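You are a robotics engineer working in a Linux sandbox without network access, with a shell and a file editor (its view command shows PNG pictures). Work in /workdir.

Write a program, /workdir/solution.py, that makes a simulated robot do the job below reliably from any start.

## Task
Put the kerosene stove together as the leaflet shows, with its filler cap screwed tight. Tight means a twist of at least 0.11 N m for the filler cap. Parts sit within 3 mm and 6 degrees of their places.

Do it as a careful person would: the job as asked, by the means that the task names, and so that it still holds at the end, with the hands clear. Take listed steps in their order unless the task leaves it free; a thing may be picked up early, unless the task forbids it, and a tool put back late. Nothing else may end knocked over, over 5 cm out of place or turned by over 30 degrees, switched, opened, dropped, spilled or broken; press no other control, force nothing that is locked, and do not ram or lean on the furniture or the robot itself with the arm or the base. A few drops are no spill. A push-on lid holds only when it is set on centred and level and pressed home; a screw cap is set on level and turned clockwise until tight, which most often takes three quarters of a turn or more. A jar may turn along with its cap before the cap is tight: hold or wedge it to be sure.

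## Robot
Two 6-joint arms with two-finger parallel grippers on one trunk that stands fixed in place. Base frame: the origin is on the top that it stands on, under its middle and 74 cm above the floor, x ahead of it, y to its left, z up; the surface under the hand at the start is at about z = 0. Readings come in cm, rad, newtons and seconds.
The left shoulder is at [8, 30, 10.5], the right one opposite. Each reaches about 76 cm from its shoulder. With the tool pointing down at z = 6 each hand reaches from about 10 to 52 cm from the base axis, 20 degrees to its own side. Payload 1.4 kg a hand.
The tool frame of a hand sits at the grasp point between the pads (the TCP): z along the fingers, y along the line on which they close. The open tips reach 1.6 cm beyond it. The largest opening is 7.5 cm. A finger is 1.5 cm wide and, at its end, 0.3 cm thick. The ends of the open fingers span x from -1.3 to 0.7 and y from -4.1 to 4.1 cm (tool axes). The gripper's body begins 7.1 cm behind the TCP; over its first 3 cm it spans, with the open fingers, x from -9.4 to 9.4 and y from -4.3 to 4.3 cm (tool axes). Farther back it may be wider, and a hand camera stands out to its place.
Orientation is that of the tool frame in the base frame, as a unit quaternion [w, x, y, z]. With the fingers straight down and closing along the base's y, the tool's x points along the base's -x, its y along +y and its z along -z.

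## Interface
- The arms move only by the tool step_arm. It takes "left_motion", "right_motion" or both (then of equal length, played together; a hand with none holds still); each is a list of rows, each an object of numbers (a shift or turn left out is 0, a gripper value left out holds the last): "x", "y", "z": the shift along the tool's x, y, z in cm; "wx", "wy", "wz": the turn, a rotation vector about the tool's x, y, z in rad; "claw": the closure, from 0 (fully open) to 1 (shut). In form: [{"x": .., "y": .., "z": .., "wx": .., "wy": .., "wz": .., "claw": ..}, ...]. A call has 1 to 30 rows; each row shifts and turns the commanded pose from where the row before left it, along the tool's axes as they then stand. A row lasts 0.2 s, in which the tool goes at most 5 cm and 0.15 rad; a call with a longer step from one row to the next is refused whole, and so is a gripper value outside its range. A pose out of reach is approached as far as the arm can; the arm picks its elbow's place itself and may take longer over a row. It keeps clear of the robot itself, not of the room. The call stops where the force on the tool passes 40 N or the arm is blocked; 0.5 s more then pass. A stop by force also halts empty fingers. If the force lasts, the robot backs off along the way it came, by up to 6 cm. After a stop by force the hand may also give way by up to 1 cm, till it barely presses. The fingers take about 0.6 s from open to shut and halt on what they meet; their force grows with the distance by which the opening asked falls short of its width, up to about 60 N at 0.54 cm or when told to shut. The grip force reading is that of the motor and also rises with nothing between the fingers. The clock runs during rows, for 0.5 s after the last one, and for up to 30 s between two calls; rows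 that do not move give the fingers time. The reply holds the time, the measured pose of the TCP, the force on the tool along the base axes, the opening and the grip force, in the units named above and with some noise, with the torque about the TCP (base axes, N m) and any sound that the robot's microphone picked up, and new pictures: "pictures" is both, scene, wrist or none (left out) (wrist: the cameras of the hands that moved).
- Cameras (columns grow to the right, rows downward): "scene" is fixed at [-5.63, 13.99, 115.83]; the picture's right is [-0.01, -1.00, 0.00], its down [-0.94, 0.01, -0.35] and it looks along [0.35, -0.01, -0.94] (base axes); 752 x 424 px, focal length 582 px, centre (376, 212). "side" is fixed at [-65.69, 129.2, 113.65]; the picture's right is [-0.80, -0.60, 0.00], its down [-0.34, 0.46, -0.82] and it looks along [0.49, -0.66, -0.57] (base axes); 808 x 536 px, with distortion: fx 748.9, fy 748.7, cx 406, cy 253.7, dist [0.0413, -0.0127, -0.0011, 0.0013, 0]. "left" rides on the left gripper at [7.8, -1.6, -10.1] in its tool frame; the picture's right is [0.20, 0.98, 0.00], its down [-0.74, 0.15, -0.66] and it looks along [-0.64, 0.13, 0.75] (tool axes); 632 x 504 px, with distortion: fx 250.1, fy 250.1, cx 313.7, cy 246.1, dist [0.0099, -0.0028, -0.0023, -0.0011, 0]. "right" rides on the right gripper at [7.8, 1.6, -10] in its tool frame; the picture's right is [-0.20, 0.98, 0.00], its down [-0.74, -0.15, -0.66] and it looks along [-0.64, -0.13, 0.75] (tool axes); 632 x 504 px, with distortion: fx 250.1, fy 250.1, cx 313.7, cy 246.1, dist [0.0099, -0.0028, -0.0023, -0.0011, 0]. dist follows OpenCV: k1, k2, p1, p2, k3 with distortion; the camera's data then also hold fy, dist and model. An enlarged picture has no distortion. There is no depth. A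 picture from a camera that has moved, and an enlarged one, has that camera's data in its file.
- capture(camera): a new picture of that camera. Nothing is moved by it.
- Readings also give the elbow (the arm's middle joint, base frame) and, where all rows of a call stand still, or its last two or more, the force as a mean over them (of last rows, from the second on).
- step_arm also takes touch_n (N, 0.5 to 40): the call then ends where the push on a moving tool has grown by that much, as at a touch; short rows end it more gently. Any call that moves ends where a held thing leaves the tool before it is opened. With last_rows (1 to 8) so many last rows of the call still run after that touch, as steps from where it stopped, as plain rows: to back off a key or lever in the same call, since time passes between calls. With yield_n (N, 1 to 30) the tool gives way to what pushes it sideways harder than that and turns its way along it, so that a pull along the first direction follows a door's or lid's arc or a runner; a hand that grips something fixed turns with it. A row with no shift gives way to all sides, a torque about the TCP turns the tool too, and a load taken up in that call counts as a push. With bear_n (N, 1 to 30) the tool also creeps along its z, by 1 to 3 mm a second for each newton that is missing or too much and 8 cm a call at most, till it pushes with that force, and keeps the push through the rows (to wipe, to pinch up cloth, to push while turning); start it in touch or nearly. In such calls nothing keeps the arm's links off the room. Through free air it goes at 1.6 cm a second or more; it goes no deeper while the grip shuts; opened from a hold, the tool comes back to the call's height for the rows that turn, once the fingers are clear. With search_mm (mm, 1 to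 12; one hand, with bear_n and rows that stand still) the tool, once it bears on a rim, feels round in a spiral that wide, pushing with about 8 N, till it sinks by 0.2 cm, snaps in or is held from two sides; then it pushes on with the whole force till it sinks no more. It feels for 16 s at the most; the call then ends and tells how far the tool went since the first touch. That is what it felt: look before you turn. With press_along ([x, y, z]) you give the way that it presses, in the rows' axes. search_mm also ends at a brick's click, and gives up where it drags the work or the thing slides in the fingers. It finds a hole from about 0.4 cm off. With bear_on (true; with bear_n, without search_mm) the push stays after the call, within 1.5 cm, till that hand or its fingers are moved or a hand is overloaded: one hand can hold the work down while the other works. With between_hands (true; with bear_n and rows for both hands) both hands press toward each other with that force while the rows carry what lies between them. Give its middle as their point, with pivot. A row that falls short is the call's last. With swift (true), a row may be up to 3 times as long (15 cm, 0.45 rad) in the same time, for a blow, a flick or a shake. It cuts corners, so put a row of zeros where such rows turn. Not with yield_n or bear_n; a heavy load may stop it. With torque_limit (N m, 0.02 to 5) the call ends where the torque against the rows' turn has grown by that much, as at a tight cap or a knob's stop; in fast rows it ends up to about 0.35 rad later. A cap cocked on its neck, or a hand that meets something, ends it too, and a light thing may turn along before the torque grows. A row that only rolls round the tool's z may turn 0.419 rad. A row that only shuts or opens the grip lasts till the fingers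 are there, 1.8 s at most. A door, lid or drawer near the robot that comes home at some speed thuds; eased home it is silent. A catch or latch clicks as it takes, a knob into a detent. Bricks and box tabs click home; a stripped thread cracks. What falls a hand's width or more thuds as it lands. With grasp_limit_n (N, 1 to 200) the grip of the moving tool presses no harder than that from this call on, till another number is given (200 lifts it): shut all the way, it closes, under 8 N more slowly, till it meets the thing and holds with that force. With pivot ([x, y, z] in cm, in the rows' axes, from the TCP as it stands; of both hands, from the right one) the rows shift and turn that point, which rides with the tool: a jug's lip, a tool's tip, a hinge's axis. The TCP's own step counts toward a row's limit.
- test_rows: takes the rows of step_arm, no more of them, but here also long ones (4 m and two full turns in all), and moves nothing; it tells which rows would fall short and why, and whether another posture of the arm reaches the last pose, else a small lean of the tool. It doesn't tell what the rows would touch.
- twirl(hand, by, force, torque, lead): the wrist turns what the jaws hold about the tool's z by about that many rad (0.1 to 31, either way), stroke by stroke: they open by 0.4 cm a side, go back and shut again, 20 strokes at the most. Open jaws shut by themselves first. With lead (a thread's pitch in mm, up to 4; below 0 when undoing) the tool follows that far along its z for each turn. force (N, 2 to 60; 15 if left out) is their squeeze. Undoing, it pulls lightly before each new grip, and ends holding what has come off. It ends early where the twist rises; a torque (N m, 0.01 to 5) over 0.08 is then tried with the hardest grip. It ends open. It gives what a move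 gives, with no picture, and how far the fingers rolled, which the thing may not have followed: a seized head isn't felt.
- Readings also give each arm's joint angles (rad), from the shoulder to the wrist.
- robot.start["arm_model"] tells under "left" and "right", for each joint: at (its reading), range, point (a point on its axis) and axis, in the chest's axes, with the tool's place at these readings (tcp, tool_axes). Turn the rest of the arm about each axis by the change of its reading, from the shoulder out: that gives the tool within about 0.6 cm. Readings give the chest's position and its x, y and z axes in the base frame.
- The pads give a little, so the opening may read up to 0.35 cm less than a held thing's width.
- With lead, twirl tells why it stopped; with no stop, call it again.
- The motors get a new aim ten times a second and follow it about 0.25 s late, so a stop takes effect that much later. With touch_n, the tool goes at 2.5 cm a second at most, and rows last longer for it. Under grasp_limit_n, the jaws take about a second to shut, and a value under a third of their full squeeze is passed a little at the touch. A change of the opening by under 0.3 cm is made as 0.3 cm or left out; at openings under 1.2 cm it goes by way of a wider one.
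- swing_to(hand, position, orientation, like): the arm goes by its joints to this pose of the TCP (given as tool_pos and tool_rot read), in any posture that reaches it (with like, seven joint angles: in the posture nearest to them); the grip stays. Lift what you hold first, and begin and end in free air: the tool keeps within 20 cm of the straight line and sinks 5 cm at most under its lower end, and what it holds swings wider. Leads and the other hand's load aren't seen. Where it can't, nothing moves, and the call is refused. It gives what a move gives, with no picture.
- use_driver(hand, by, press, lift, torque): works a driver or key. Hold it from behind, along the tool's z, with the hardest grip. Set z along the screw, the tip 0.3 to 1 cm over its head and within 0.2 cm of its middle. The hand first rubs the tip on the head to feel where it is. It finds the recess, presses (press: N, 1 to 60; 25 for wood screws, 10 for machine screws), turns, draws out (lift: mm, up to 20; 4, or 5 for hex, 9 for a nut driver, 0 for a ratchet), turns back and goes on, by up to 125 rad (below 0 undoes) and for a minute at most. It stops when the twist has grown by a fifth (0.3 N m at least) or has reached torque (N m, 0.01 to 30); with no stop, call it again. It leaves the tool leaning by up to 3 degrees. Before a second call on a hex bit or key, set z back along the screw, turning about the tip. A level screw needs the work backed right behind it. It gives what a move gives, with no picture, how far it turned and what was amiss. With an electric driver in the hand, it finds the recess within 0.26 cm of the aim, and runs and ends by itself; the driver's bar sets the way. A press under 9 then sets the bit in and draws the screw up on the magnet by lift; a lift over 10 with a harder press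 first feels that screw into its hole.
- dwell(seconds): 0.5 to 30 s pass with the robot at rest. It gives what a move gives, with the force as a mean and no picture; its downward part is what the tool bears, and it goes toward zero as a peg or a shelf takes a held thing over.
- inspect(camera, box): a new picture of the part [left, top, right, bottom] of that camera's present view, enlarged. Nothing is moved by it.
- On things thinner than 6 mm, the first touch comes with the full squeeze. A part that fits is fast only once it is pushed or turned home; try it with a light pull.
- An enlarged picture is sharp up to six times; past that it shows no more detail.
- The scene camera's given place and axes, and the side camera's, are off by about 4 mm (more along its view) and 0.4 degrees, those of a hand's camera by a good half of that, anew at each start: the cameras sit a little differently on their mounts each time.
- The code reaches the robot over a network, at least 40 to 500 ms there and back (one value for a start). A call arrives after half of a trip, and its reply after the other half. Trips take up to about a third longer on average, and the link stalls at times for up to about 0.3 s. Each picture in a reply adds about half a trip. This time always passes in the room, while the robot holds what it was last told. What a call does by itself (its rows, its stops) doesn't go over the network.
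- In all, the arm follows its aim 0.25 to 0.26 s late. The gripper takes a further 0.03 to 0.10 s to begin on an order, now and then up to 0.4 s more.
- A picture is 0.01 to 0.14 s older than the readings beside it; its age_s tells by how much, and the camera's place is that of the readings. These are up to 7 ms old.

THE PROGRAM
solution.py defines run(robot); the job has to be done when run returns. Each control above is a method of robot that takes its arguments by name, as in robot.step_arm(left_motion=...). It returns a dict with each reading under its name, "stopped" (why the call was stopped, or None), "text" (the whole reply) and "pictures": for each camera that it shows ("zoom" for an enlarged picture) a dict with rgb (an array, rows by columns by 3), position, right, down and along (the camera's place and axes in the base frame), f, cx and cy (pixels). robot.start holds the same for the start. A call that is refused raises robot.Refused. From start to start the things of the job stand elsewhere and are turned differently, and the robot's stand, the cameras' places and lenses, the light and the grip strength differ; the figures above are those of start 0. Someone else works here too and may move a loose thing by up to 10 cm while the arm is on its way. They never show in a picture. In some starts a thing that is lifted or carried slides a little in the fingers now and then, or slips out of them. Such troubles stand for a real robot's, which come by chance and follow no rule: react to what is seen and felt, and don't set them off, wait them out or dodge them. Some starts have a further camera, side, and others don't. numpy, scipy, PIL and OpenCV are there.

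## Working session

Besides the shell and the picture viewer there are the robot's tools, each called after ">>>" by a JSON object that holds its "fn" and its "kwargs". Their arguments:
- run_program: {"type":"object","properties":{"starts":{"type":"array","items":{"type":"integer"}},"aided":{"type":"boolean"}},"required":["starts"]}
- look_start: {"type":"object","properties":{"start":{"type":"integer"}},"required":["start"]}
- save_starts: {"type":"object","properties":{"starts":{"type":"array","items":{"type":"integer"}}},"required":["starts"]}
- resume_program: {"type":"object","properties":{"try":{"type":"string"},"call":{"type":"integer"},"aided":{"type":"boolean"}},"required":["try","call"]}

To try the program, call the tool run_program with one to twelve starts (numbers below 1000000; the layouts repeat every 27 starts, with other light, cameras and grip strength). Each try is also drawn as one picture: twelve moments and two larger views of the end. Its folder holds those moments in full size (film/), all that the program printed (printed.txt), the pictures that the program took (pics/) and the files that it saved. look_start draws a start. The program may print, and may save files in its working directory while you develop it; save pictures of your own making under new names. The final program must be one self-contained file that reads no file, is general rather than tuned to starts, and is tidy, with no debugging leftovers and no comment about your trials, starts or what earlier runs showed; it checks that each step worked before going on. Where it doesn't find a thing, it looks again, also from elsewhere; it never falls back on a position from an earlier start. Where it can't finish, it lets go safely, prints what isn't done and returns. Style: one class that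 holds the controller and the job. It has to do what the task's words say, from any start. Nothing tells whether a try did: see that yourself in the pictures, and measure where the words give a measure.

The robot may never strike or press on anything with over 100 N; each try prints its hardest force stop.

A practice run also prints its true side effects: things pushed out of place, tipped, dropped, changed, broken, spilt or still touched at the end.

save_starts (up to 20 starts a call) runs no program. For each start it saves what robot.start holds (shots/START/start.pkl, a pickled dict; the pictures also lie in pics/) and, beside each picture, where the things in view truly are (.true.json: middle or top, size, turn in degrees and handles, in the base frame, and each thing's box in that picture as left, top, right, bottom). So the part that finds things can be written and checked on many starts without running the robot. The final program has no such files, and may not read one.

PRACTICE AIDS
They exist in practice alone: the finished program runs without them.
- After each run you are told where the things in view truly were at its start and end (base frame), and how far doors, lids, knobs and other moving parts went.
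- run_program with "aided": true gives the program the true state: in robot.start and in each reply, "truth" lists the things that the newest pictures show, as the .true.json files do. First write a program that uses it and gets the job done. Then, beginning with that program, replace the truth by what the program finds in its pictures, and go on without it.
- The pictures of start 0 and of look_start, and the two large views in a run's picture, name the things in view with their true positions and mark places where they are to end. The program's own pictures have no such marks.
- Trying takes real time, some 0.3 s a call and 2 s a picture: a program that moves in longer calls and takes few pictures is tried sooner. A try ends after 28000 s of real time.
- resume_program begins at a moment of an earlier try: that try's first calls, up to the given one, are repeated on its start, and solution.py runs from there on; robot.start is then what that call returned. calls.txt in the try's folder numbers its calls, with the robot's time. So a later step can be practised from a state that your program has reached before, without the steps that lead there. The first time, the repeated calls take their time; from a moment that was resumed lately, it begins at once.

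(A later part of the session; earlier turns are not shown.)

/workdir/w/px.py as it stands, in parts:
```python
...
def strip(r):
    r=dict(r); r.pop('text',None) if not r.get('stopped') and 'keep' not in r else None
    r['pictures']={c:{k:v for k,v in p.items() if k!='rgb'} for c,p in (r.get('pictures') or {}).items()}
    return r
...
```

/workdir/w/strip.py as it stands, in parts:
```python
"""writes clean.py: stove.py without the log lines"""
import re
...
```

```bash
cd /workdir/w && cat t84.py | head -30; R=$(ls -d ../runs/02[456]_start* | sed 's/.*\///'); (python3 t82.py 0 2 $R > /tmp/a1.txt 2>&1 &); python3 t82.py 1 2 $R; sleep 15; cat /tmp/a1.txt
```

```text
from t82 import *
from cs import grid
ims=[]
for f in sorted(glob.glob('/tmp/sup/*.pkl')):
    run=f[9:-4]
    if run[:3]=='019': continue
    b0=builder(run); v=b0.scene_view(); b=pickle.load(open(f,'rb')); v.camera=b.scene
    im=topmap(b,v); m=np.ascontiguousarray(b.table.T[::-1,::-1]); cv2.drawContours(im,cv2.findContours(m,0,1)[0],-1,(255,255,0),3)
    im=cv2.resize(im,(320,180),interpolation=cv2.INTER_AREA); cv2.putText(im,run[9:],(3,14),0,.5,(255,255,255),1); ims.append(im)
grid(ims,5)
024_start55 9s 0.96 0.85 0.77 0.8 0.67
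024_start57 8s 0.84 0.65 0.81 0.79 0.84
024_start59 8s 0.84 0.8 0.79 0.72 0.67
024_start61 8s 0.89 0.89 0.82 0.82 0.36 none:support
024_start63 9s 0.96 0.71 0.85 0.78 0.71
024_start65 9s 0.8 0.76 0.88 0.73 0.72
025_start67 8s 0.86 0.7 0.85 0.78 0.68
025_start69 10s 0.65 0.76 0.87 0.71 0.54
025_start71 9s 0.75 0.68 0.82 0.76 0.75
025_start80 9s 0.84 0.71 0.87 0.8 0.75
025_start88 9s 0.8 0.71 0.8 0.73 0.64
025_start91 10s 0.8 0.85 0.82 0.76 0.67
026_start74 10s 0.86 0.9 0.81 0.84 0.79
026_start76 10s 0.78 0.89 0.83 0.75 0.87
026_start78 8s 0.78 0.77 0.84 0.8 0.7
026_start82 8s 0.86 0.76 0.75 0.8 0.72
026_start95 9s 0.86 0.94 0.8 0.71 0.36 none:support
026_start97 7s 0.91 0.66 0.81 0.78 0.71
024_start54 10s 0.87 0.88 0.73 0.7 0.63
024_start56 9s 0.47 0.94 0.77 0.82 0.73 none:spreader
024_start58 8s 0.91 0.79 0.76 0.75 0.8
024_start60 8s 0.86 0.91 0.84 0.92 0.78
024_start62 9s 0.94 0.82 0.81 0.79 0.29 none:support
024_start64 10s 0.8 0.75 0.8 0.75 0.62
025_start66 8s 0.78 0.85 0.8 0.86 0.7
025_start68 10s 0.76 0.85 0.8 0.81 0.78
025_start70 8s 0.77 0.82 0.77 0.79 0.67
025_start72 9s 0.81 0.81 0.81 0.78 0.61
025_start81 10s 0.97 0.86 0.81 0.77 0.7
025_start89 10s 0.89 0.77 0.82 0.81 0.37 none:support
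026_start73 10s 0.86 0.75 0.71 0.69 0.71
026_start75 8s 0.84 0.87 0.74 0.27 0.27 none:support none:support
026_start77 8s 0.69 0.82 0.84 0.78 0.65
026_start79 10s 0.86 0.78 0.75 0.75 0.67
026_start83 9s 0.86 0.8 0.88 0.73 0.59
026_start96 6s 0.84 0.7 0.76 0.8 0.74
```

```bash
cd /workdir/w && python3 t95.py 'support_026_start76' ; python3 t95.py 'plate_026_start76'; python3 t95.py 'support_026_start75'; python3 t95.py 'support_026_start97'
```

```text
support_026_start76_505.pkl True 1 w 4.32 o0.74 o0.76 s0.50 s0.68 [ 0.1 -0.   0.  -0.   0.7  0. ] [-0.2 -0.   0.  -0.   3.7 -0.8]
support_026_start76_529.pkl False 8 w 1.08 o0.46 o0.35 s0.19! s0.74 s0.67 o0.69 [ 0.1  0.2 -0.   0.3  0.4 -0.2] [ -0.    0.9  -0.1  -5.7   0.2 -17.4]
support_026_start76_739.pkl True 1 w 4.32 o0.80 o0.74 [ 0.6  0.  -0.2 -0.3  3.8 -1.1] [ 0.7  0.1 -0.2 -0.4  3.9 -0.8]
plate_026_start76_440.pkl True 3 w 5.88 o0.57 o0.54 o0.53 o0.07! o0.05! o0.12! [-0.   0.  -0.  -0.1 -0.3 -0.4] [ 0.2 -0.2 -0.3 -1.4 -4.3 -1.4]
support_026_start75_522.pkl True 1 w 1.16 o0.76 o0.76 s0.00! s0.00! s0.00! s0.00! [-0.   0.2 -0.  -0.6  0.1  2.9] [-0.   0.3 -0.  -1.2 -0.1 -3.1]
support_026_start75_578.pkl False 0 w 1.12 o0.77 [ 0.   1.   0.1  1.2  0.1 -0.3] [ 0.   1.   0.1  1.2  0.1 -0.3]
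support_026_start97_454.pkl True 1 w 4.34 o0.70 o0.58 s0.00! s0.00! s0.00! s0.00! [-0.  0. -0. -0.  0. -0.] [-0.   0.  -0.  -0.  -0.2 -6.8]
```

```bash
cd /workdir/w && cat strip.py && python3 strip.py && cat > lint.py <<'EOF'
import ast,re,collections,builtins
src=open('clean.py').read(); t=ast.parse(src)
words=collections.Counter(re.findall(r'[A-Za-z_]\w*',re.sub(r'"""(.|\n)*?"""|#.*','',src)))
for n in ast.walk(t):
    if isinstance(n,(ast.FunctionDef,ast.ClassDef)) and words[n.name]<2: print('unused def',n.name)
    if isinstance(n,ast.FunctionDef):
        st={x.id for x in ast.walk(n) if isinstance(x,ast.Name) and isinstance(x.ctx,ast.Store)}|{a.arg for a in n.args.args}
        ld={x.id for x in ast.walk(n) if isinstance(x,ast.Name) and isinstance(x.ctx,ast.Load)}
        if st-ld-{'_'}: print('unused local',n.name,st-ld-{'_'})
for n in t.body:
    for x in ast.walk(n) if isinstance(n,ast.Assign) else ():
        if isinstance(x,ast.Name) and isinstance(x.ctx,ast.Store) and words[x.id]<2: print('unused const',x.id)
    if isinstance(n,(ast.Import,ast.ImportFrom)):
        for a in n.names:
            if words[a.asname or a.name]<2: print('unused import',a.name)
allst={x.id for x in ast.walk(t) if isinstance(x,ast.Name) and isinstance(x.ctx,ast.Store)}|{x.arg for x in ast.walk(t) if isinstance(x,ast.arg)}|{x.name for x in ast.walk(t) if isinstance(x,(ast.FunctionDef,ast.ClassDef,ast.ExceptHandler))}|{a.asname or a.name for a in ast.walk(t) if isinstance(a,ast.alias)}|set(dir(builtins))
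print('undefined',{x.id for x in ast.walk(t) if isinstance(x,ast.Name)}-allst)
loads={x.attr for x in ast.walk(t) if isinstance(x,ast.Attribute) and isinstance(x.ctx,ast.Load)}
stores={x.attr for x in ast.walk(t) if isinstance(x,ast.Attribute) and isinstance(x.ctx,ast.Store)}|{k.arg for c in ast.walk(t) if isinstance(c,ast.Call) and getattr(c.func,'id','')=='Record' for k in c.keywords if k.arg}
print('unread attrs',stores-loads)
L=src.split('\n'); print(len(L),'lines; >120:',sum(len(l)>120 for l in L),'>130:',sum(len(l)>130 for l in L),'max',max(map(len,L)))
print([ (i+1,l.strip()) for i,l in enumerate(L) if 'print' in l or 'note' in l or 'open(' in l])
EOF
python3 lint.py; sed -n 1,560p clean.py
```

```text
"""writes clean.py: stove.py without the log lines"""
import re
s=open('/workdir/w/stove.py').read()
s=re.sub(r"    def note\(self.*\n.*\n\n","",s)
L=[l for l in s.split('\n') if not re.match(r"\s*(if .*: )?self\.note\(",l) and 'fit.rank = rank' not in l and not l.strip().startswith('felt = ')]
s='\n'.join(L); assert 'note(' not in s
open('/workdir/w/clean.py','w').write(s); compile(s,'clean','exec'); print(len(L),'lines; longest',max(map(len,L)))
2272 lines; longest 144
unused def run
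unused local doubt {'self'}
unused local rise {'self'}
unused local is_parked {'self'}
unused local is_gripping {'self'}
unused const FINGER_TIP
undefined set()
unread attrs {'count'}
2272 lines; >120: 63 >130: 9 max 144
[(2257, 'print("Not in place: " + ", ".join(undone) if undone else "The stove is put together.")'), (2265, 'print(f"Stopped, as {trouble}.")')]
"""Puts the kerosene stove together with two arms.

Every thing on the table is a known shape.  Its outline is matched to the edges in the
pictures, and one Kalman filter holds the poses of all things together with the errors
of the arms and cameras.  Lengths are in cm, angles in rad, poses are 4x4 matrices.
"""
from contextlib import suppress
from itertools import product

import cv2
import numpy as np
from scipy.optimize import linear_sum_assignment
from scipy.sparse.csgraph import dijkstra
from scipy.spatial.transform import Rotation

cv2.setNumThreads(1)


class Record:
    """A bundle of named values."""

    def __init__(self, **values):
        self.__dict__.update(values)


# ---------------------------------------------------------------- poses

def turn(axis, angle):
    """Turn about x, y or z (0, 1, 2); an array of angles gives an array of poses."""
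    angle = np.asarray(angle, float)
    out = np.zeros(angle.shape + (4, 4))
    a, b = (axis + 1) % 3, (axis + 2) % 3
    out[..., axis, axis] = out[..., 3, 3] = 1
    out[..., a, a] = out[..., b, b] = np.cos(angle)
    out[..., b, a] = np.sin(angle)
    out[..., a, b] = -np.sin(angle)
    return out


def shift(x=0.0, y=0.0, z=0.0):
    out = np.eye(4)
    out[:3, 3] = x, y, z
    return out


def planar(x, y, yaw=0.0, z=0.0):
    return shift(x, y, z) @ turn(2, yaw)


def inverse(pose):
    return np.linalg.inv(pose)


def to_pose(step):
    """Pose of a step given as rotation vector and shift."""
    out = shift(*step[3:])
    out[:3, :3] = Rotation.from_rotvec(step[:3]).as_matrix()
    return out


def to_step(pose):
    return np.concatenate([Rotation.from_matrix(pose[..., :3, :3]).as_rotvec(), pose[..., :3, 3]], -1)


def apply(pose, points):
    return np.asarray(points, float) @ np.swapaxes(pose[..., :3, :3], -1, -2) + (
        pose[..., None, :3, 3] if pose.ndim > 2 else pose[:3, 3])


def adjoint(pose):
    """Carries a small step from the pose's own axes into those it is given in."""
    out = np.zeros((6, 6))
    out[:3, :3] = out[3:, 3:] = pose[:3, :3]
    out[3:, :3] = np.cross(pose[:3, 3], pose[:3, :3].T).T
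    return out


def rod_pose(foot, top):
    """A pose at one point whose z axis points at another; its x axis is level."""
    x, y, z = unit(top - foot)
    return shift(*foot) @ turn(2, np.arctan2(x, -y)) @ turn(0, np.arccos(z))


def lean(pose):
    """Angle between a pose's z axis and the vertical."""
    return np.arccos(np.clip(pose[..., 2, 2], -1, 1))


def polar(radius, angle):
    return radius * np.cos(angle), radius * np.sin(angle)


def length(vectors):
    return np.linalg.norm(vectors, axis=-1)


def unit(vectors):
    return vectors / (length(vectors)[..., None] + 1e-9)


# ---------------------------------------------------------------- the arms

SHOULDER = {"left": (6.0, 30.0, 10.5), "right": (6.0, -30.0, 10.5)}
SHOULDER_OFFSET, UPPER_ARM, FOREARM, ELBOW_BEND, WRIST = 2.0, 26.4, 25.224, 0.2402, 7.4
TOOL = (4.4, 0.0, 16.63)
JOINT_AXES = (2, 1, 1, 1, 0, 2)
JOINT_LOW = np.array([-2.58, -1.536, 0.4, -1.536, -1.45, -2.059])
JOINT_HIGH = np.array([2.58, 2.059, 3.0, 1.536, 1.45, 2.059])
JOINT_GIVE = np.array([0.01, 0.01, 0.016, 0.083, 0.09, 0.12]) / 100
JOINT_SCATTER = np.array([0.002, 0.002, 0.002, 0.0015, 0.0012, 0.0015])
JOINT_PLAY = 0.003
ENCODER_STEP = np.radians(0.1)
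TUCKED = np.array([0.0, -0.45, 1.45, 1.4, 0.0, 0.0])
PARKED = {"left": np.array([2.35, 0.1, 1.3, 1.2, 0.0, 0.0]), "right": np.array([-2.35, 0.1, 1.3, 1.2, 0.0, 0.0])}
FULL_OPENING = 7.5
ROW_SHIFT, ROW_TURN = 4.95, 0.148


def links(stand, joints):
    """Frames of the six links and of the tool of an arm on this stand, for one posture or an array of them."""
    q = np.moveaxis(np.asarray(joints, float), -1, 0)
    base = stand @ turn(2, q[0])
    upper = base @ shift(SHOULDER_OFFSET) @ turn(1, q[1])
    fore = upper @ shift(z=UPPER_ARM) @ turn(1, q[2] - ELBOW_BEND)
    pitch = fore @ shift(z=FOREARM) @ turn(1, q[3] + ELBOW_BEND)
    yaw = pitch @ shift(z=WRIST) @ turn(0, q[4])
    roll = yaw @ turn(2, q[5])
    return base, upper, fore, pitch, yaw, roll, roll @ shift(*TOOL)


def tool_pose(stand, joints):
    return links(stand, joints)[-1]


def joint_screws(stand, joints):
    """The small step of the hand, in base axes, that each joint makes."""
    return np.stack([adjoint(frame)[:, axis] for frame, axis in zip(links(stand, joints), JOINT_AXES)], 1)


def solve_joints(stand, pose):
    """Joint angles for tool poses; not a number where a pose is too far away."""
    pose = inverse(stand) @ pose
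    wrist = pose[..., :3, 3] - pose[..., :3, :3] @ TOOL
    pan = np.arctan2(wrist[..., 1], wrist[..., 0])
    local = turn(2, -pan) @ pose
    pitch = np.arctan2(local[..., 0, 2], local[..., 2, 2])
    pitch = (pitch + 1.5) % (2 * np.pi) - 1.5
    yaw = -np.arcsin(np.clip(local[..., 1, 2], -1, 1))
    rest = turn(0, -yaw) @ turn(1, -pitch) @ local
    out = length(wrist[..., :2]) - SHOULDER_OFFSET - WRIST * np.sin(pitch)
    up = wrist[..., 2] - WRIST * np.cos(pitch)
    cosine = (out ** 2 + up ** 2 - UPPER_ARM ** 2 - FOREARM ** 2) / (2 * UPPER_ARM * FOREARM)
    bend = np.arccos(np.where(abs(cosine) < 1, cosine, np.nan))
    upper = np.arctan2(out, up) - np.arctan2(FOREARM * np.sin(bend), UPPER_ARM + FOREARM * np.cos(bend))
    elbow = bend + ELBOW_BEND
    return np.stack([pan, upper, elbow, pitch - upper - elbow, yaw,
                     np.arctan2(rest[..., 1, 0], rest[..., 0, 0])], -1)


def joint_room(joints):
    """Distance of postures from the nearest joint stop."""
    return np.nan_to_num(np.minimum(joints - JOINT_LOW, JOINT_HIGH - joints).min(-1), nan=-1.0)


def gravity_load(joints):
    """Rough share of the arm's weight on shoulder, elbow and wrist."""
    _, upper, fore, pitch, _, _, tool = links(np.eye(4), joints)
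    ahead = [*polar(1, joints[0]), 0]
    shoulder, elbow, wrist = (frame[:3, 3] @ ahead for frame in (upper, fore, pitch))
    hand = apply(tool, (-3, 0, -13)) @ ahead
    return np.array([hand + 0.8 * wrist + 1.5 * elbow - 3.3 * shoulder,
                     hand + 0.6 * wrist - 1.6 * elbow, hand - wrist]) / 30


def joint_lag(joints):
    """How far friction holds each joint behind its command."""
    shoulder, _, wrist = abs(gravity_load(joints))
    return np.array([0.0052, 0.0033 + 0.004 * shoulder, 0.0095, 0.007 + 0.01 * wrist, 0.006, 0.0065])


def read_tool(reply, side):
    pose = shift(*reply[side + "_tool_pos"])
    pose[:3, :3] = Rotation.from_quat(np.roll(reply[side + "_tool_rot"], -1)).as_matrix()
    return pose


def read_joints(reply, side):
    angles = reply[side + "_joint angles"]
    sign = -1 if side == "left" else 1
    return np.array([sign * angles[0], angles[1], angles[3], angles[4],
                     sign * (angles[5] - np.pi / 2), sign * angles[6]])


def wrist_reach(joints):
    """Distance of the wrist from the axis of the arm's base; near zero, rows cannot steer the arm."""
    upper, fore, pitch = np.moveaxis(np.cumsum(joints[..., 1:4], -1), -1, 0)
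    return SHOULDER_OFFSET + UPPER_ARM * np.sin(upper) + FOREARM * np.sin(fore - ELBOW_BEND) + WRIST * np.sin(pitch)


def raised(stand, joints, height):
    """A posture with the hand so much higher, and as little turned as the joints allow."""
    above = solve_joints(stand, shift(z=height) @ tool_pose(stand, joints))
    if np.isnan(above).any() or wrist_reach(above) < 6:
        above = joints - (0, height / 45, 0, 0, 0, 0)
    return np.clip(above, np.minimum(JOINT_LOW + 0.08, joints), np.maximum(JOINT_HIGH - 0.08, joints))


def densely(postures, step):
    return np.vstack([postures[:1]] + [np.linspace(a, b, int(abs(b - a).max() / step) + 2)[1:]
                                       for a, b in zip(postures, postures[1:])])


def shortest_way(stops, is_clear):
    """The postures that lead from the first of these to the second by clear legs, or None."""
    stops = stops[is_clear(stops) | (np.arange(len(stops)) < 2)]
    lengths = length((stops[:, None] - stops) * (1.5, 1.5, 1.5, 1, 1, 0.6)) + 0.2
    checked = set()
    for _ in range(250):
        following = dijkstra(lengths, indices=1, return_predecessors=True)[1]
        if following[0] < 0:
            break
        way = [0]
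        while way[-1] != 1:
            way.append(following[way[-1]])
        for leg in sorted(set(zip(way, way[1:])) - checked):
            if not is_clear(densely(stops[list(leg)], 0.025)).all():
                lengths[leg] = lengths[leg[::-1]] = np.inf
                break
            checked.add(leg)
        else:
            return stops[way[1:]]
    return None


def paced(stand, postures, pace):
    """Postures for successive rows along a way, starting and ending gently; pace 1 is the top speed."""
    dense = densely(postures, 0.03)
    poses = tool_pose(stand, dense)
    steps = to_step(inverse(poses[:-1]) @ poses[1:])
    effort = np.maximum(length(steps[:, :3]) / ROW_TURN, length(steps[:, 3:]) / ROW_SHIFT) / pace
    effort = np.cumsum(np.r_[0, np.maximum(effort, abs(np.diff(dense, axis=0)).max(1) / 0.3) + 1e-9])
    count = int(effort[-1] + 1 + min(effort[-1], 2))
    speeds = np.minimum(np.minimum(np.arange(1, count + 1) / 2, np.arange(count, 0, -1) / 3), 1)
    reached = np.cumsum(np.r_[0, speeds]) / speeds.sum() * effort[-1]
    return np.stack([np.interp(reached, effort, joint) for joint in dense.T], 1)


def rows_between(start, end):
    """Rows of step_arm that take the commanded pose from one place to another."""
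    step = to_step(inverse(start) @ end)
    count = int(max(length(step[:3]) / ROW_TURN, length(step[3:]) / ROW_SHIFT)) + 1
    poses = np.array([to_pose(step * k / count) for k in range(count + 1)])
    return [dict(zip(("wx", "wy", "wz", "x", "y", "z"), row.tolist())) for row in to_step(inverse(poses[:-1]) @ poses[1:])]


# ---------------------------------------------------------------- shapes

def make_shape(rings=(), lines=(), rods=(), solids=(), boxes=(), spacing=0.25):
    """A thing in its own axes.

    Edges: rings (x, y, r, z), lines (start, end), sides of rods (x, y, r, z0, z1).
    Matter: solids (x, y, inner r, outer r, z0, z1), boxes (pose, half sizes).
    """
    points, tangents = [np.zeros((0, 3))], [np.zeros((0, 3))]
    for x, y, radius, z in rings:
        angles = np.linspace(0, 2 * np.pi, int(np.clip(2 * np.pi * radius / spacing, 16, 72)), endpoint=False)
        points.append(np.c_[(*polar(radius, angles), 0 * angles)] + (x, y, z))
        tangents.append(np.c_[(*polar(1, angles + np.pi / 2), 0 * angles)])
    for start, end in lines:
        on_line, along = sample_line(start, end, spacing)
        points.append(on_line)
        tangents.append(along)
    solids = np.array(solids, float).reshape(-1, 6)
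    pieces = [np.vstack([np.c_[(*polar(outer, np.arange(12) * np.pi / 6), np.full(12, z))] + (x, y, 0)
                         for z in (z0, z1)]) for x, y, _, outer, z0, z1 in solids]
    pieces += [apply(pose, np.array(list(product((-1, 1), repeat=3))) * half) for pose, half in boxes]
    hull = np.vstack(pieces or points)
    return Record(points=np.vstack(points), tangents=np.vstack(tangents), rods=rods, solids=solids, boxes=boxes,
                  spacing=spacing, pieces=pieces, hull=hull, radius=length(hull[:, :2]).max(), height=hull[:, 2].max())


def sample_line(start, end, spacing):
    span = np.subtract(end, start, dtype=float)
    count = int(np.clip(length(span) / spacing, 2, 30))
    return start + (np.arange(count)[:, None] + 0.5) / count * span, np.tile(span / length(span), (count, 1))


def frame_lines(half_x, half_y, z, pose=np.eye(4)):
    corners = apply(pose, [(half_x * a, half_y * b, z) for a, b in ((-1, -1), (1, -1), (1, 1), (-1, 1))])
    return list(zip(corners, np.roll(corners, 1, 0)))


def block_lines(half_x, half_y, z0, z1):
    posts = [((half_x * a, half_y * b, z0), (half_x * a, half_y * b, z1)) for a, b in product((-1, 1), repeat=2)]
    return frame_lines(half_x, half_y, z0) + frame_lines(half_x, half_y, z1) + posts


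def block(half_x, half_y, z0, z1, pose=np.eye(4)):
    return pose @ shift(z=(z0 + z1) / 2), np.array([half_x, half_y, (z1 - z0) / 2])


def sleeve_shape(inner, outer, height):
    return make_shape(rings=[(0, 0, r, z) for r in (inner, outer) for z in (0, height)],
                      rods=[(0, 0, outer, 0, height)], solids=[(0, 0, inner, outer, 0, height)])


def rack_shape(half_x, half_y, height):
    return make_shape(lines=block_lines(half_x, half_y, 0, height), boxes=[block(half_x, half_y, 0, height)], spacing=0.5)


def finger_shape(opening):
    """The outline of the two fingers as the hand's camera sees it."""
    lines = []
    for side in (-1, 1):
        corners = [(x, side * (opening / 2 + y), z) for x, y, z in FINGER_OUTLINE]
        lines += list(zip(corners, corners[1:]))
    return make_shape(lines=lines)


FINGER_OUTLINE = ((-4.19, 0, -3.6), (-1.65, 0, 0.19), (-0.44, 0, 1.57), (0.58, 0, 1.6), (0.72, 0.23, 1.49),
                  (0.86, 0.64, -1.39), (1.01, 1.73, -4.4))
FINGER_TIP = 1.6

TANK_TOP, BURNER_FLOOR, BURNER_TOP, NECK_TOP, SOCKET_TOP = 6.07, 8.58, 8.7, 10.4, 9.14
CAP_LOOSE, CAP_TIGHT = 10.05, 9.63
FILLER = (0.0, -10.13)
WICK_HOLES = [polar(4.26, np.radians(22.5 + 45 * k)) for k in range(8)]
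SOCKETS = [polar(9.93, np.radians(90 + 120 * k)) for k in range(3)]
SLOTS = [turn(2, np.radians(30 + 120 * k)) @ shift(9.33) for k in range(3)]
WICK_RACK_HOLES = [(3.6 * (i - 1.5), 4.4 * (j - 0.5)) for j in range(2) for i in range(4)]
LEG_RACK_HOLES = [(4.0 * (i - 1), 0.0) for i in range(3)]
RACK_FLOOR = 0.82
LEAFLET_BOARD = shift(z=0.5) @ turn(1, -np.radians(60)) @ shift(14.8)

SHAPES = {
    "tank": make_shape(
        rings=[(0, 0, 12, 6.07), (0, 0, 8.04, 6.07), (0, 0, 8.04, 8.7), (0, 0, 7.05, 9.41), (0, 0, 7.33, 8.7),
               (0, 0, 5.22, 9.38), (0, 0, 5.49, 8.7), (0, 0, 2.18, 9.64), (0, 0, 2.42, 8.7),
               (*FILLER, 0.78, NECK_TOP), (*FILLER, 1.38, 9.33)]
        + [(*at, 0.65, 8.62) for at in WICK_HOLES]
        + [(*at, r, z) for at in SOCKETS for r, z in ((1.13, SOCKET_TOP), (0.72, 9.05))],
        rods=[(*at, 1.13, 6.07, SOCKET_TOP) for at in SOCKETS + [FILLER]],
        solids=[(0, 0, 0, 12, 0, 6.07), (0, 0, 0, 8.04, 6, 8.6), (0, 0, 7.0, 7.1, 8.5, 9.41),
                (0, 0, 5.17, 5.27, 8.5, 9.38), (0, 0, 0, 2.18, 8.5, 9.64), (*FILLER, 0, 1.0, 6, NECK_TOP),
                (*FILLER, 0, 1.38, 9.1, 9.33)] + [(*at, 0, 1.13, 6, 9.02) for at in SOCKETS]),
    "plate": make_shape(
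        rings=[(0, 0, 12.5, 2.1), (0, 0, 12.2, 2.1), (0, 0, 12.5, 0), (0, 0, 6.55, 0.5), (0, 0, 6.55, 0)]
        + [(*at, 0.5, 0.5) for at in SOCKETS],
        lines=[line for slot in SLOTS for half in ((2.26, 0.68), (2.56, 0.97)) for line in frame_lines(*half, 1.26, slot)],
        solids=[(0, 0, 12.2, 12.5, 0, 2.1), (0, 0, 6.55, 12.5, 0, 0.5)],
        boxes=[block(2.56, 0.97, 0.4, 1.26, slot) for slot in SLOTS], spacing=0.35),
    "drum": sleeve_shape(7.52, 7.8, 7.8),
    "wide sleeve": sleeve_shape(5.63, 5.92, 9.8),
    "narrow sleeve": sleeve_shape(2.53, 2.82, 11.4),
    "spreader": make_shape(rings=[(0, 0, 3.58, 1.3), (0, 0, 0.79, 1.47), (0, 0, 0.7, 2.97)],
                           rods=[(0, 0, 0.79, 1.47, 2.8)],
                           solids=[(0, 0, 0, 3.58, 1.0, 1.3), (0, 0, 0, 0.79, 0, 2.9), (0, 0, 0, 2.3, 0, 1.0)]),
    "cap": make_shape(rings=[(0, 0, 1.52, 1.46), (0, 0, 1.57, 0)], rods=[(0, 0, 1.57, 0, 1.3)],
                      solids=[(0, 0, 0, 1.57, 0, 1.4)], spacing=0.2),
    "wick tube": make_shape(rings=[(0, 0, 0.55, 0.07), (0, 0, 0.59, 5.33), (0, 0, 0.43, 6.22)],
                            rods=[(0, 0, 0.6, 0.15, 5.3), (0, 0, 0.5, 5.4, 6.05)],
                            solids=[(0, 0, 0, 0.6, 0.15, 5.33), (0, 0, 0, 0.5, 0, 6.2)], spacing=0.15),
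    "leg": make_shape(rings=[(0, 0, 0.66, 0.1), (0, 0, 0.7, 13.45), (0, 0, 0.4, 13.45)],
                      rods=[(0, 0, 0.7, 0.15, 13.45), (0, 0, 0.4, 13.45, 14.3)],
                      solids=[(0, 0, 0, 0.7, 0.15, 13.45), (0, 0, 0, 0.38, 0, 14.7)], spacing=0.2),
    "support": make_shape(lines=block_lines(2.15, 0.56, 0.15, 3.45) + frame_lines(1.97, 0.36, 3.75),
                          boxes=[block(2.15, 0.56, 0.15, 3.45), block(1.97, 0.36, 0, 3.75)], spacing=0.2),
    "wick rack": rack_shape(7.4, 4.0, 2.4),
    "leg rack": rack_shape(6.2, 2.7, 3.4),
    "leaflet": make_shape(lines=frame_lines(14.8, 20.7, 0, LEAFLET_BOARD),
                          boxes=[block(14.8, 20.7, -0.4, 0, LEAFLET_BOARD)], spacing=0.8),
    "wall": make_shape(boxes=[block(5, 150, 0, 150, shift(23))]),
    "trunk": make_shape(
        solids=[(0, 0, 0, 5.2, 0, 4.5), (0, 0, 0, 4.0, 4, 11.5), (-16, 0, 0, 2, 53, 70)]
        + [(x, y, 0, 4.2, 0, 14) for x, y, _ in SHOULDER.values()],
        boxes=[block(1.7, 1.7, 0, 47, shift(z=10) @ turn(1, -0.35)), block(5, 7, 60, 72, shift(-11))]
        + [block(3.8, 10.2, 0, 0.8, shift(x, y)) for x, y, _ in SHOULDER.values()]),
}
PEG_BELOW = make_shape(rods=[(0, 0, 0.4, -0.48, -0.03), (0, 0, 0.33, -0.68, -0.63), (0, 0, 0.26, -0.86, -0.81),
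                             (0, 0, 0.19, -1.03, -0.98)], solids=[(0, 0, 0, 0.15, -1.2, 0)], spacing=0.02)
# The room around the robot's body that its own guard does not let the arms enter.
GUARDED = make_shape(
    solids=[(0, 0, 0, 5.3, -9, 5), (0, 0, 0, 3.3, 0, 9.4)] + [(x, y, 0, 3.6, 0, 15.6) for x, y, _ in SHOULDER.values()],
    boxes=[block(1.5, 1.3, 0, 50, shift(z=10) @ turn(1, -0.35))]
    + [block(3.5, 10.9, -9, 5.8, shift(x, y)) for x, y, _ in SHOULDER.values()])
WEIGHTS = {"plate": 2.8, "drum": 1.8, "wide sleeve": 1.3, "narrow sleeve": 0.7, "spreader": 0.6, "leg": 0.6,
           "support": 1.1, "wick tube": 0.15, "cap": 0.3}


def arm_shape(stand, joints):
    """An arm as it hides things and as the other arm has to avoid it."""
    _, upper, fore, pitch, _, _, tool = links(stand, joints)
    return make_shape(boxes=[block(4, 4, -3, UPPER_ARM + 3, upper), block(5, 3.5, -3, FOREARM + 3, fore),
                             block(7, 4, -3, WRIST + 3, pitch @ shift(-3)), block(9.8, 4.5, -17, 1.6, tool)])


def outline(shape, eye):
    """Points and directions of a shape's edges for an eye given in the shape's axes."""
    points, tangents = [shape.points], [shape.tangents]
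    for x, y, radius, z0, z1 in shape.rods:
        toward = eye[:2] - (x, y)
        for side in (-1, 1) if length(toward) > radius else ():
            dx, dy = polar(radius, np.arctan2(toward[1], toward[0]) + side * np.arccos(radius / length(toward)))
            on_line, along = sample_line((x + dx, y + dy, z0), (x + dx, y + dy, z1), 2 * shape.spacing)
            points.append(on_line)
            tangents.append(along)
    return np.vstack(points), np.vstack(tangents)


def hidden_by(shape, points, eye, skin=0.03):
    """Which points the shape's matter hides from the eye (all in the shape's axes)."""
    rays = eye - points
    hidden = np.zeros(len(points), bool)
    if len(shape.solids):
        x, y, inner, outer, z0, z1 = shape.solids.T
        rise = np.where(abs(rays[:, 2:]) < 1e-6, 1e-6, rays[:, 2:])
        ends = (z0 + skin - points[:, 2:]) / rise, (z1 - skin - points[:, 2:]) / rise
        near, far = np.maximum(np.minimum(*ends), 0), np.minimum(np.maximum(*ends), 1)
        dx, dy = points[:, :1] - x, points[:, 1:2] - y
        a = rays[:, :1] ** 2 + rays[:, 1:2] ** 2 + 1e-9
        b = dx * rays[:, :1] + dy * rays[:, 1:2]
        least, first, last = (a * u * u + 2 * b * u + dx * dx + dy * dy for u in (np.clip(-b / a, near, far), near, far))
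        hidden |= ((near < far) & (least < (outer - skin) ** 2) & (np.maximum(first, last) > (inner + skin) ** 2)).any(1)
    for pose, half in shape.boxes:
        start, ray = apply(inverse(pose), points), rays @ pose[:3, :3]
        ray = np.where(abs(ray) < 1e-6, 1e-6, ray)
        ends = (skin - half - start) / ray, (half - skin - start) / ray
        hidden |= np.maximum(np.minimum(*ends).max(1), 0) < np.minimum(np.maximum(*ends).min(1), 1)
    return hidden


def distance_to(shape, points):
    """Signed distance from points in the shape's axes to its matter."""
    def outside(beyond):
        return length(np.maximum(beyond, 0)) + np.minimum(beyond.max(-1), 0)

    least = np.full(len(points), np.inf)
    for x, y, inner, outer, z0, z1 in shape.solids:
        radius = np.hypot(points[:, 0] - x, points[:, 1] - y)
        across = np.maximum(radius - outer, inner - radius) if inner else radius - outer
        least = np.minimum(least, outside(np.c_[across, np.maximum(z0 - points[:, 2], points[:, 2] - z1)]))
    for pose, half in shape.boxes:
        least = np.minimum(least, outside(abs(apply(inverse(pose), points)) - half))
    return least


def hand_balls(opening):
    """Balls (x, y, z, r) in tool axes that cover the gripper."""
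    balls = [(x, y, -7.9, 2.2) for x in (-7.8, -4.4, -1.0) for y in (-2.7, 0, 2.7)]
    balls += [(-4.4, 0, z, 3.1) for z in (-11.5, -15, -18.5)] + [(x, 0, -12, 1.4) for x in (0, 2, 4, 6)]
    balls += [(8.5, y, -10.9, 2.0) for y in (-1.7, 1.7)]
    for z, back, thick in FINGER_SECTIONS:
        r = thick / 2
        for x in np.linspace(back + r, 0.8 - r, int((0.8 - back - thick) / max(0.45, 1.4 * r)) + 2):
            balls += [(x, side * (opening / 2 + r), z, r) for side in (-1, 1)]
    return np.array(balls)


def fingers_pass(shape, pose, tools, opening):
    """Whether the fingers get past a shape at a pose on their way straight down to each tool pose."""
    on_the_way = np.array([inverse(pose) @ shift(z=height) @ tools for height in (0.4, 0.8, 1.3, 2.0, 3.0, 4.5)])
    balls = moved_balls(on_the_way, hand_balls(opening))
    return (distance_to(shape, balls[..., :3].reshape(-1, 3)).reshape(balls.shape[:-1]) - balls[..., 3]).min((0, 2)) > 0.2


def shape_balls(shape, spacing=1.5):
    """Balls that cover the walls of a shape."""
    def levels(low, high):
        return np.linspace(low, high, int((high - low) / spacing) + 2)

    points = [apply(pose, list(product(*(levels(-h, h) for h in half)))) for pose, half in shape.boxes]
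    for x, y, inner, outer, z0, z1 in shape.solids:
        for radius, z in product(levels(inner, outer) if outer - inner > 2 else [outer], levels(z0, z1)):
            angles = np.linspace(0, 2 * np.pi, int(2 * np.pi * radius / spacing) + 2)[1:]
            points.append(np.c_[(*polar(radius, angles), 0 * angles)] + (x, y, z))
    points = np.vstack(points)
    return np.c_[points, np.full(len(points), 0.2)]


def moved_balls(pose, balls):
    centres = apply(pose, balls[:, :3])
    return np.concatenate([centres, np.broadcast_to(balls[:, 3:], centres.shape[:-1] + (1,))], -1)


def arm_balls(stand, joints, in_hand):
    """Balls in base axes that cover an arm and what is in its hand, for each of these postures."""
    _, upper, fore, pitch, _, _, tool = links(stand, joints)
    return np.concatenate([moved_balls(tool, in_hand), moved_balls(pitch, WRIST_BALLS),
                           moved_balls(fore, FOREARM_BALLS), moved_balls(upper, UPPER_ARM_BALLS)], -2)


def body_gap(stand, joints, in_hand):
    """How far an arm keeps from the guarded room around the body, and its hand from its own upper arm."""
    _, upper, *_, tool = links(stand, joints)
    balls = arm_balls(stand, joints, in_hand[:HAND_BALLS])[..., :-len(UPPER_ARM_BALLS), :]
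    gaps = distance_to(GUARDED, balls[..., :3].reshape(-1, 3)).reshape(balls.shape[:-1]) - balls[..., 3]
    near, axis = apply(inverse(upper) @ tool, in_hand[:, :3]), np.array([-3.6, 0, 25.5])
    along = np.clip(near @ axis / (axis @ axis), 0, 1)[..., None] * axis
    return np.minimum(gaps.min(-1), (length(near - along) - in_hand[:, 3] - 4.45).min(-1))


FINGER_SECTIONS = ((1.45, -0.55, 0.3), (1.0, -0.95, 0.4), (0.45, -1.45, 0.5), (-0.2, -2.1, 0.58), (-0.95, -2.75, 0.68),
                   (-1.8, -3.5, 0.9), (-2.8, -4.5, 1.25), (-4.0, -5.7, 1.7), (-5.3, -8.0, 2.2), (-6.8, -9.7, 2.5))
WRIST_BALLS = np.array([(0, 0, 0, 3.5), (-4.5, 0, 3, 3), (-3.5, 0, WRIST, 3.3), (-7, 0, WRIST, 3.5)])
FOREARM_BALLS = np.array([(-0.08 * (FOREARM - z), 0, z, 4.2) for z in (0, 5, 10, 15, 20)])
UPPER_ARM_BALLS = np.array([(0, 0, z, 3.5) for z in (14, 18, 22)])
HAND_BALLS = len(hand_balls(0))


# ---------------------------------------------------------------- pictures

def camera_pose(picture):
    u, _, v = np.linalg.svd(np.c_[picture["right"], picture["down"], picture["along"]])
    pose = shift(*picture["position"])
    pose[:3, :3] = u @ v
    return pose


def make_view(picture, camera):
    return Record(rgb=picture["rgb"], camera=camera, dist=picture.get("dist"),
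                  blocked=np.zeros(picture["rgb"].shape[:2], bool),
                  focal=np.array([picture["f"], picture.get("fy", picture["f"])], float),
                  centre=np.array([picture["cx"], picture["cy"]], float) - 0.5)


def project(view, points):
    """Pixels of points given in the camera's axes."""
    flat = points[..., :2] / np.maximum(points[..., 2:], 1e-3)
    if view.dist is not None:
        k1, k2, p1, p2 = view.dist[:4]
        x, y = flat[..., 0], flat[..., 1]
        square = np.minimum(x * x + y * y, 4)
        gain = 1 + k1 * square + k2 * square ** 2
        flat = np.stack([x * gain + 2 * p1 * x * y + p2 * (square + 2 * x * x),
                         y * gain + p1 * (square + 2 * y * y) + 2 * p2 * x * y], -1)
    return view.centre + view.focal * flat


def pick_pixels(image, pixels):
    """Image values at an array of rows of pixels."""
    return cv2.remap(image, pixels.astype(np.float32), None, cv2.INTER_LINEAR)


def channel_mean(image):
    return (image[..., 0] + image[..., 1] + image[..., 2]) / 3


def gradients(rgb):
    """Colour gradients along columns and rows, relative to the brightness nearby."""
    image = cv2.GaussianBlur(rgb.astype(np.float32), (0, 0), 0.9)
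    level = cv2.blur(channel_mean(image), (31, 31))[..., None] + 25
    return cv2.Sobel(image, -1, 1, 0, scale=1 / 8) / level, cv2.Sobel(image, -1, 0, 1, scale=1 / 8) / level


def edge_field(gx, gy, faint=0.03):
    """Direction of the edges as a doubled angle, of length one at a clear edge."""
    xx, xy, yy = channel_mean(gx * gx), channel_mean(gx * gy), channel_mean(gy * gy)
    return np.dstack([xx - yy, 2 * xy]) / (xx + yy + faint ** 2)[..., None]
```

```bash
cd /workdir/w && cat src/c_motion.py | grep -v "self.note("; awk 'length>120 && !/self.note\(/ && !/_put/ {print FILENAME":"FNR": "$0}' src/*.py | sed 's/^src\///' | cut -c1-40 | wc -l
```

```text
    # ------------------------------------------------------------ moving

    def order(self, control, **arguments):
        """Calls a control that moves the robot and takes in the readings."""
        try:
            self.reply = getattr(self.robot, control)(**arguments)
        except self.robot.Refused as refusal:
            raise Trouble(f"a move was refused: {refusal}") from None
        for arm in self.arms:
            joints = np.round(read_joints(self.reply, arm.side) / ENCODER_STEP) * ENCODER_STEP
            steps = np.diff(np.vstack([arm.joints, arm.way + joints - arm.way[-1]]), axis=0)
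            for step in steps:
                arm.play = np.clip(arm.play - step / JOINT_PLAY, -1, 1)
            travel = abs(steps).sum(0)
            kept = np.exp(-travel - 0.3 * travel.max())
            self.state[arm.drift] *= kept
            self.spread[arm.drift] *= kept[:, None]
            self.spread[:, arm.drift] *= kept
            self.spread[arm.drift, arm.drift] += np.diag(ARM_DRIFT ** 2 * (1 - kept ** 2) + (travel > 0) * ENCODER_STEP ** 2 / 12)
            arm.joints, arm.way, arm.opening = joints, joints[None], self.reply[arm.side + "_grip_width"]
            arm.body.shape = arm_shape(arm.stand, joints)
        stopped = self.reply["stopped"] or ("out of reach" in self.reply["text"] and "out of reach")
        if stopped:
            for arm in self.arms:
                arm.command, arm.in_step = arm.joints, False
            raise Stopped(stopped)

    def swing(self, arm, joints):
        """Goes to a posture by an absolute order, after which the commanded pose is known."""
        pose = tool_pose(arm.stand, joints)
        self.order("swing_to", hand=arm.side, position=pose[:3, 3].tolist(), like=self.reply[arm.side + "_joint angles"],
                   orientation=np.roll(Rotation.from_matrix(pose[:3, :3]).as_quat(), 1).tolist())
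        arm.command, arm.in_step = joints, True

    def droop(self, arm, joints, push):
        """How far the soft joints give way under the weight of the held part, less the force with which it pushes down."""
        middle = tool_pose(arm.stand, joints) @ self.pose(arm.held, arm.hand) @ shift(z=0.4 * arm.held.shape.height)
        rising = (adjoint(shift(*-middle[:3, 3])) @ joint_screws(arm.stand, joints))[5]
        return JOINT_GIVE * (WEIGHTS[arm.held.kind] - push) * rising

    def move(self, arm, stretches, pace=0.85, opening=None, free=True, push=0.0, **options):
        """Follows lists of postures, given as joint readings, and slows down at the end of each list.

        Each command leads its joint by what friction holds it back and, if the hand holds a part, by its droop.
        Moves in free air improve that lead.
        """
        way = arm.joints[None]
        for postures in stretches:
            way = np.vstack([way, paced(arm.stand, np.vstack([way[-1], postures]), pace)[1:]])
        steps, lag = np.diff(way, axis=0), arm.friction * joint_lag(way[-1])
        lead = np.clip(arm.command - arm.joints - arm.bias - arm.droop, -1.2 * lag, 1.2 * lag)
        span = abs(steps).sum(0)
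        arm.bias = arm.bias * np.exp(-0.3 * span.max())
        rows = []
        for step, joints in zip(steps, way[1:]):
            lead = lead + np.minimum(abs(step) / 0.001, 1) * (np.sign(step) * lag - lead)
            arm.droop = self.droop(arm, joints, push) if arm.held else np.zeros(6)
            command = joints + arm.bias + lead + arm.droop
            rows += rows_between(tool_pose(arm.stand, arm.command), tool_pose(arm.stand, command))
            arm.command = command
        if opening is not None:
            rows[0]["claw"] = 1 - opening / FULL_OPENING
        parts = np.array_split(rows, (len(rows) + 29) // 30)
        for part, stretch in zip(parts, np.array_split(np.vstack([way, way[-1]]), len(parts))):
            arm.way = stretch
            self.order("step_arm", **{arm.side + "_motion": list(part)}, **options)
        miss = way[-1] - arm.joints
        if free and abs(miss).max() > 0.06:
            arm.in_step = False
            raise Stopped(f"the {arm.side} arm fell short")
        if free:
            miss = np.clip(miss, -0.015, 0.015) * (span > 0.002)
            arm.bias = np.clip(arm.bias + 0.5 * miss, -0.035, 0.035)
            arm.friction = np.clip(arm.friction + 0.15 * miss * np.sign(lead) / lag, 0.4, 2)

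    def unfold(self, arm):
        """From the starting posture up, back and aside, clear of the scene camera's view."""
        tucked = np.r_[arm.joints[0], TUCKED[1:]]
        self.move(arm, [[arm.joints + (0, -0.3, -0.1, 0, 0, 0), tucked, np.r_[PARKED[arm.side][0], TUCKED[1:]]]], free=False)
        self.swing(arm, PARKED[arm.side])

    def posture(self, arm, tools):
        """The true joint angles for true tool poses."""
        return solve_joints(self.pose(arm.foot), tools)

    def offsets(self, arm):
        """Roughly, what the true joints differ from their readings."""
        return self.joint_errors(arm, MID_POSTURE, np.zeros(6)) @ self.state

    def readings_for(self, arm, postures):
        """The joint readings at which the arm, going by these true postures, has them."""
        if np.isnan(postures).any():
            raise NoWay(f"a place is out of the {arm.side} arm's reach")
        play, last, offsets, readings = arm.play, self.true_joints(arm), self.offsets(arm), []
        for joints in postures:
            play = np.where(abs(joints - last) > 2e-4, np.sign(last - joints), play)
            readings.append(joints - self.joint_errors(arm, joints - offsets, play) @ self.state)
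            last = joints
        return np.clip(readings, JOINT_LOW + 0.02, JOINT_HIGH - 0.02)

    def travel(self, arm, goal, opening=None):
        """Goes to a true posture by a free way, and meanwhile sets the opening."""
        if not arm.in_step:
            with suppress(Trouble):
                self.swing(arm, arm.joints + arm.bias + arm.droop)
        stops = self.route(arm, goal, max(arm.opening, opening or 0))
        self.move(arm, self.readings_for(arm, stops)[:, None], opening=opening)

    def park(self, arm):
        if not self.is_parked(arm):
            self.travel(arm, PARKED[arm.side] + self.offsets(arm))

    def glide(self, arm, goals, pace=0.4, **options):
        """Takes the hand along straight lines to these true poses."""
        start, postures = self.pose(arm.hand), []
        for goal in goals:
            step = to_step(inverse(start) @ goal)
            count = int(length(step[3:]) + 10 * length(step[:3])) + 1
            postures += [self.posture(arm, start @ to_pose(step * (k + 1) / count)) for k in range(count)]
            start = goal
        self.move(arm, [self.readings_for(arm, postures)], pace, **options)

    def lift(self, arm, height):
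        self.glide(arm, [shift(z=height) @ self.pose(arm.hand)], free=False)

    def miss(self, thing, goal):
        """The turn and shift, in base axes, that would bring a thing to a goal pose."""
        pose = self.pose(thing)
        return np.r_[to_step(goal @ inverse(pose))[:3], goal[:3, 3] - pose[:3, 3]]

    def nudge(self, arm, thing, goal, slack, pace=0.3, **options):
        """A small move of the hand or what it holds.  A joint that moves stops a little amiss, so few are used."""
        joints = self.true_joints(arm)
        slopes = adjoint(shift(*-self.pose(thing)[:3, 3])) @ joint_screws(self.pose(arm.foot), joints) / np.array(slack)[:, None]
        wanted = self.miss(thing, goal) / slack
        best = np.inf, None
        for used in list(product((0, 1), repeat=6))[1:]:
            part = slopes * used
            change = np.linalg.solve(part.T @ part + np.eye(6) * 300, part.T @ wanted)
            cost = ((wanted - part @ change) ** 2).sum() + ((part * JOINT_SCATTER) ** 2).sum() + 300 * change @ change
            best = min(best, (cost, change), key=lambda one: one[0])
        self.move(arm, [self.readings_for(arm, [joints + best[1]])], pace, **options)

    def settle(self, arm, thing, goal, slack):
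        """Nudges the hand or what it holds until it is at a goal pose within the slack."""
        for _ in range(6):
            if abs(self.miss(thing, goal) / slack).max() < 1:
                return
            self.nudge(arm, thing, goal, slack)

    def set_fingers(self, arm, opening):
        self.order("step_arm", **{arm.side + "_motion": [{"claw": 1 - min(opening / FULL_OPENING, 1)}]})
63
```

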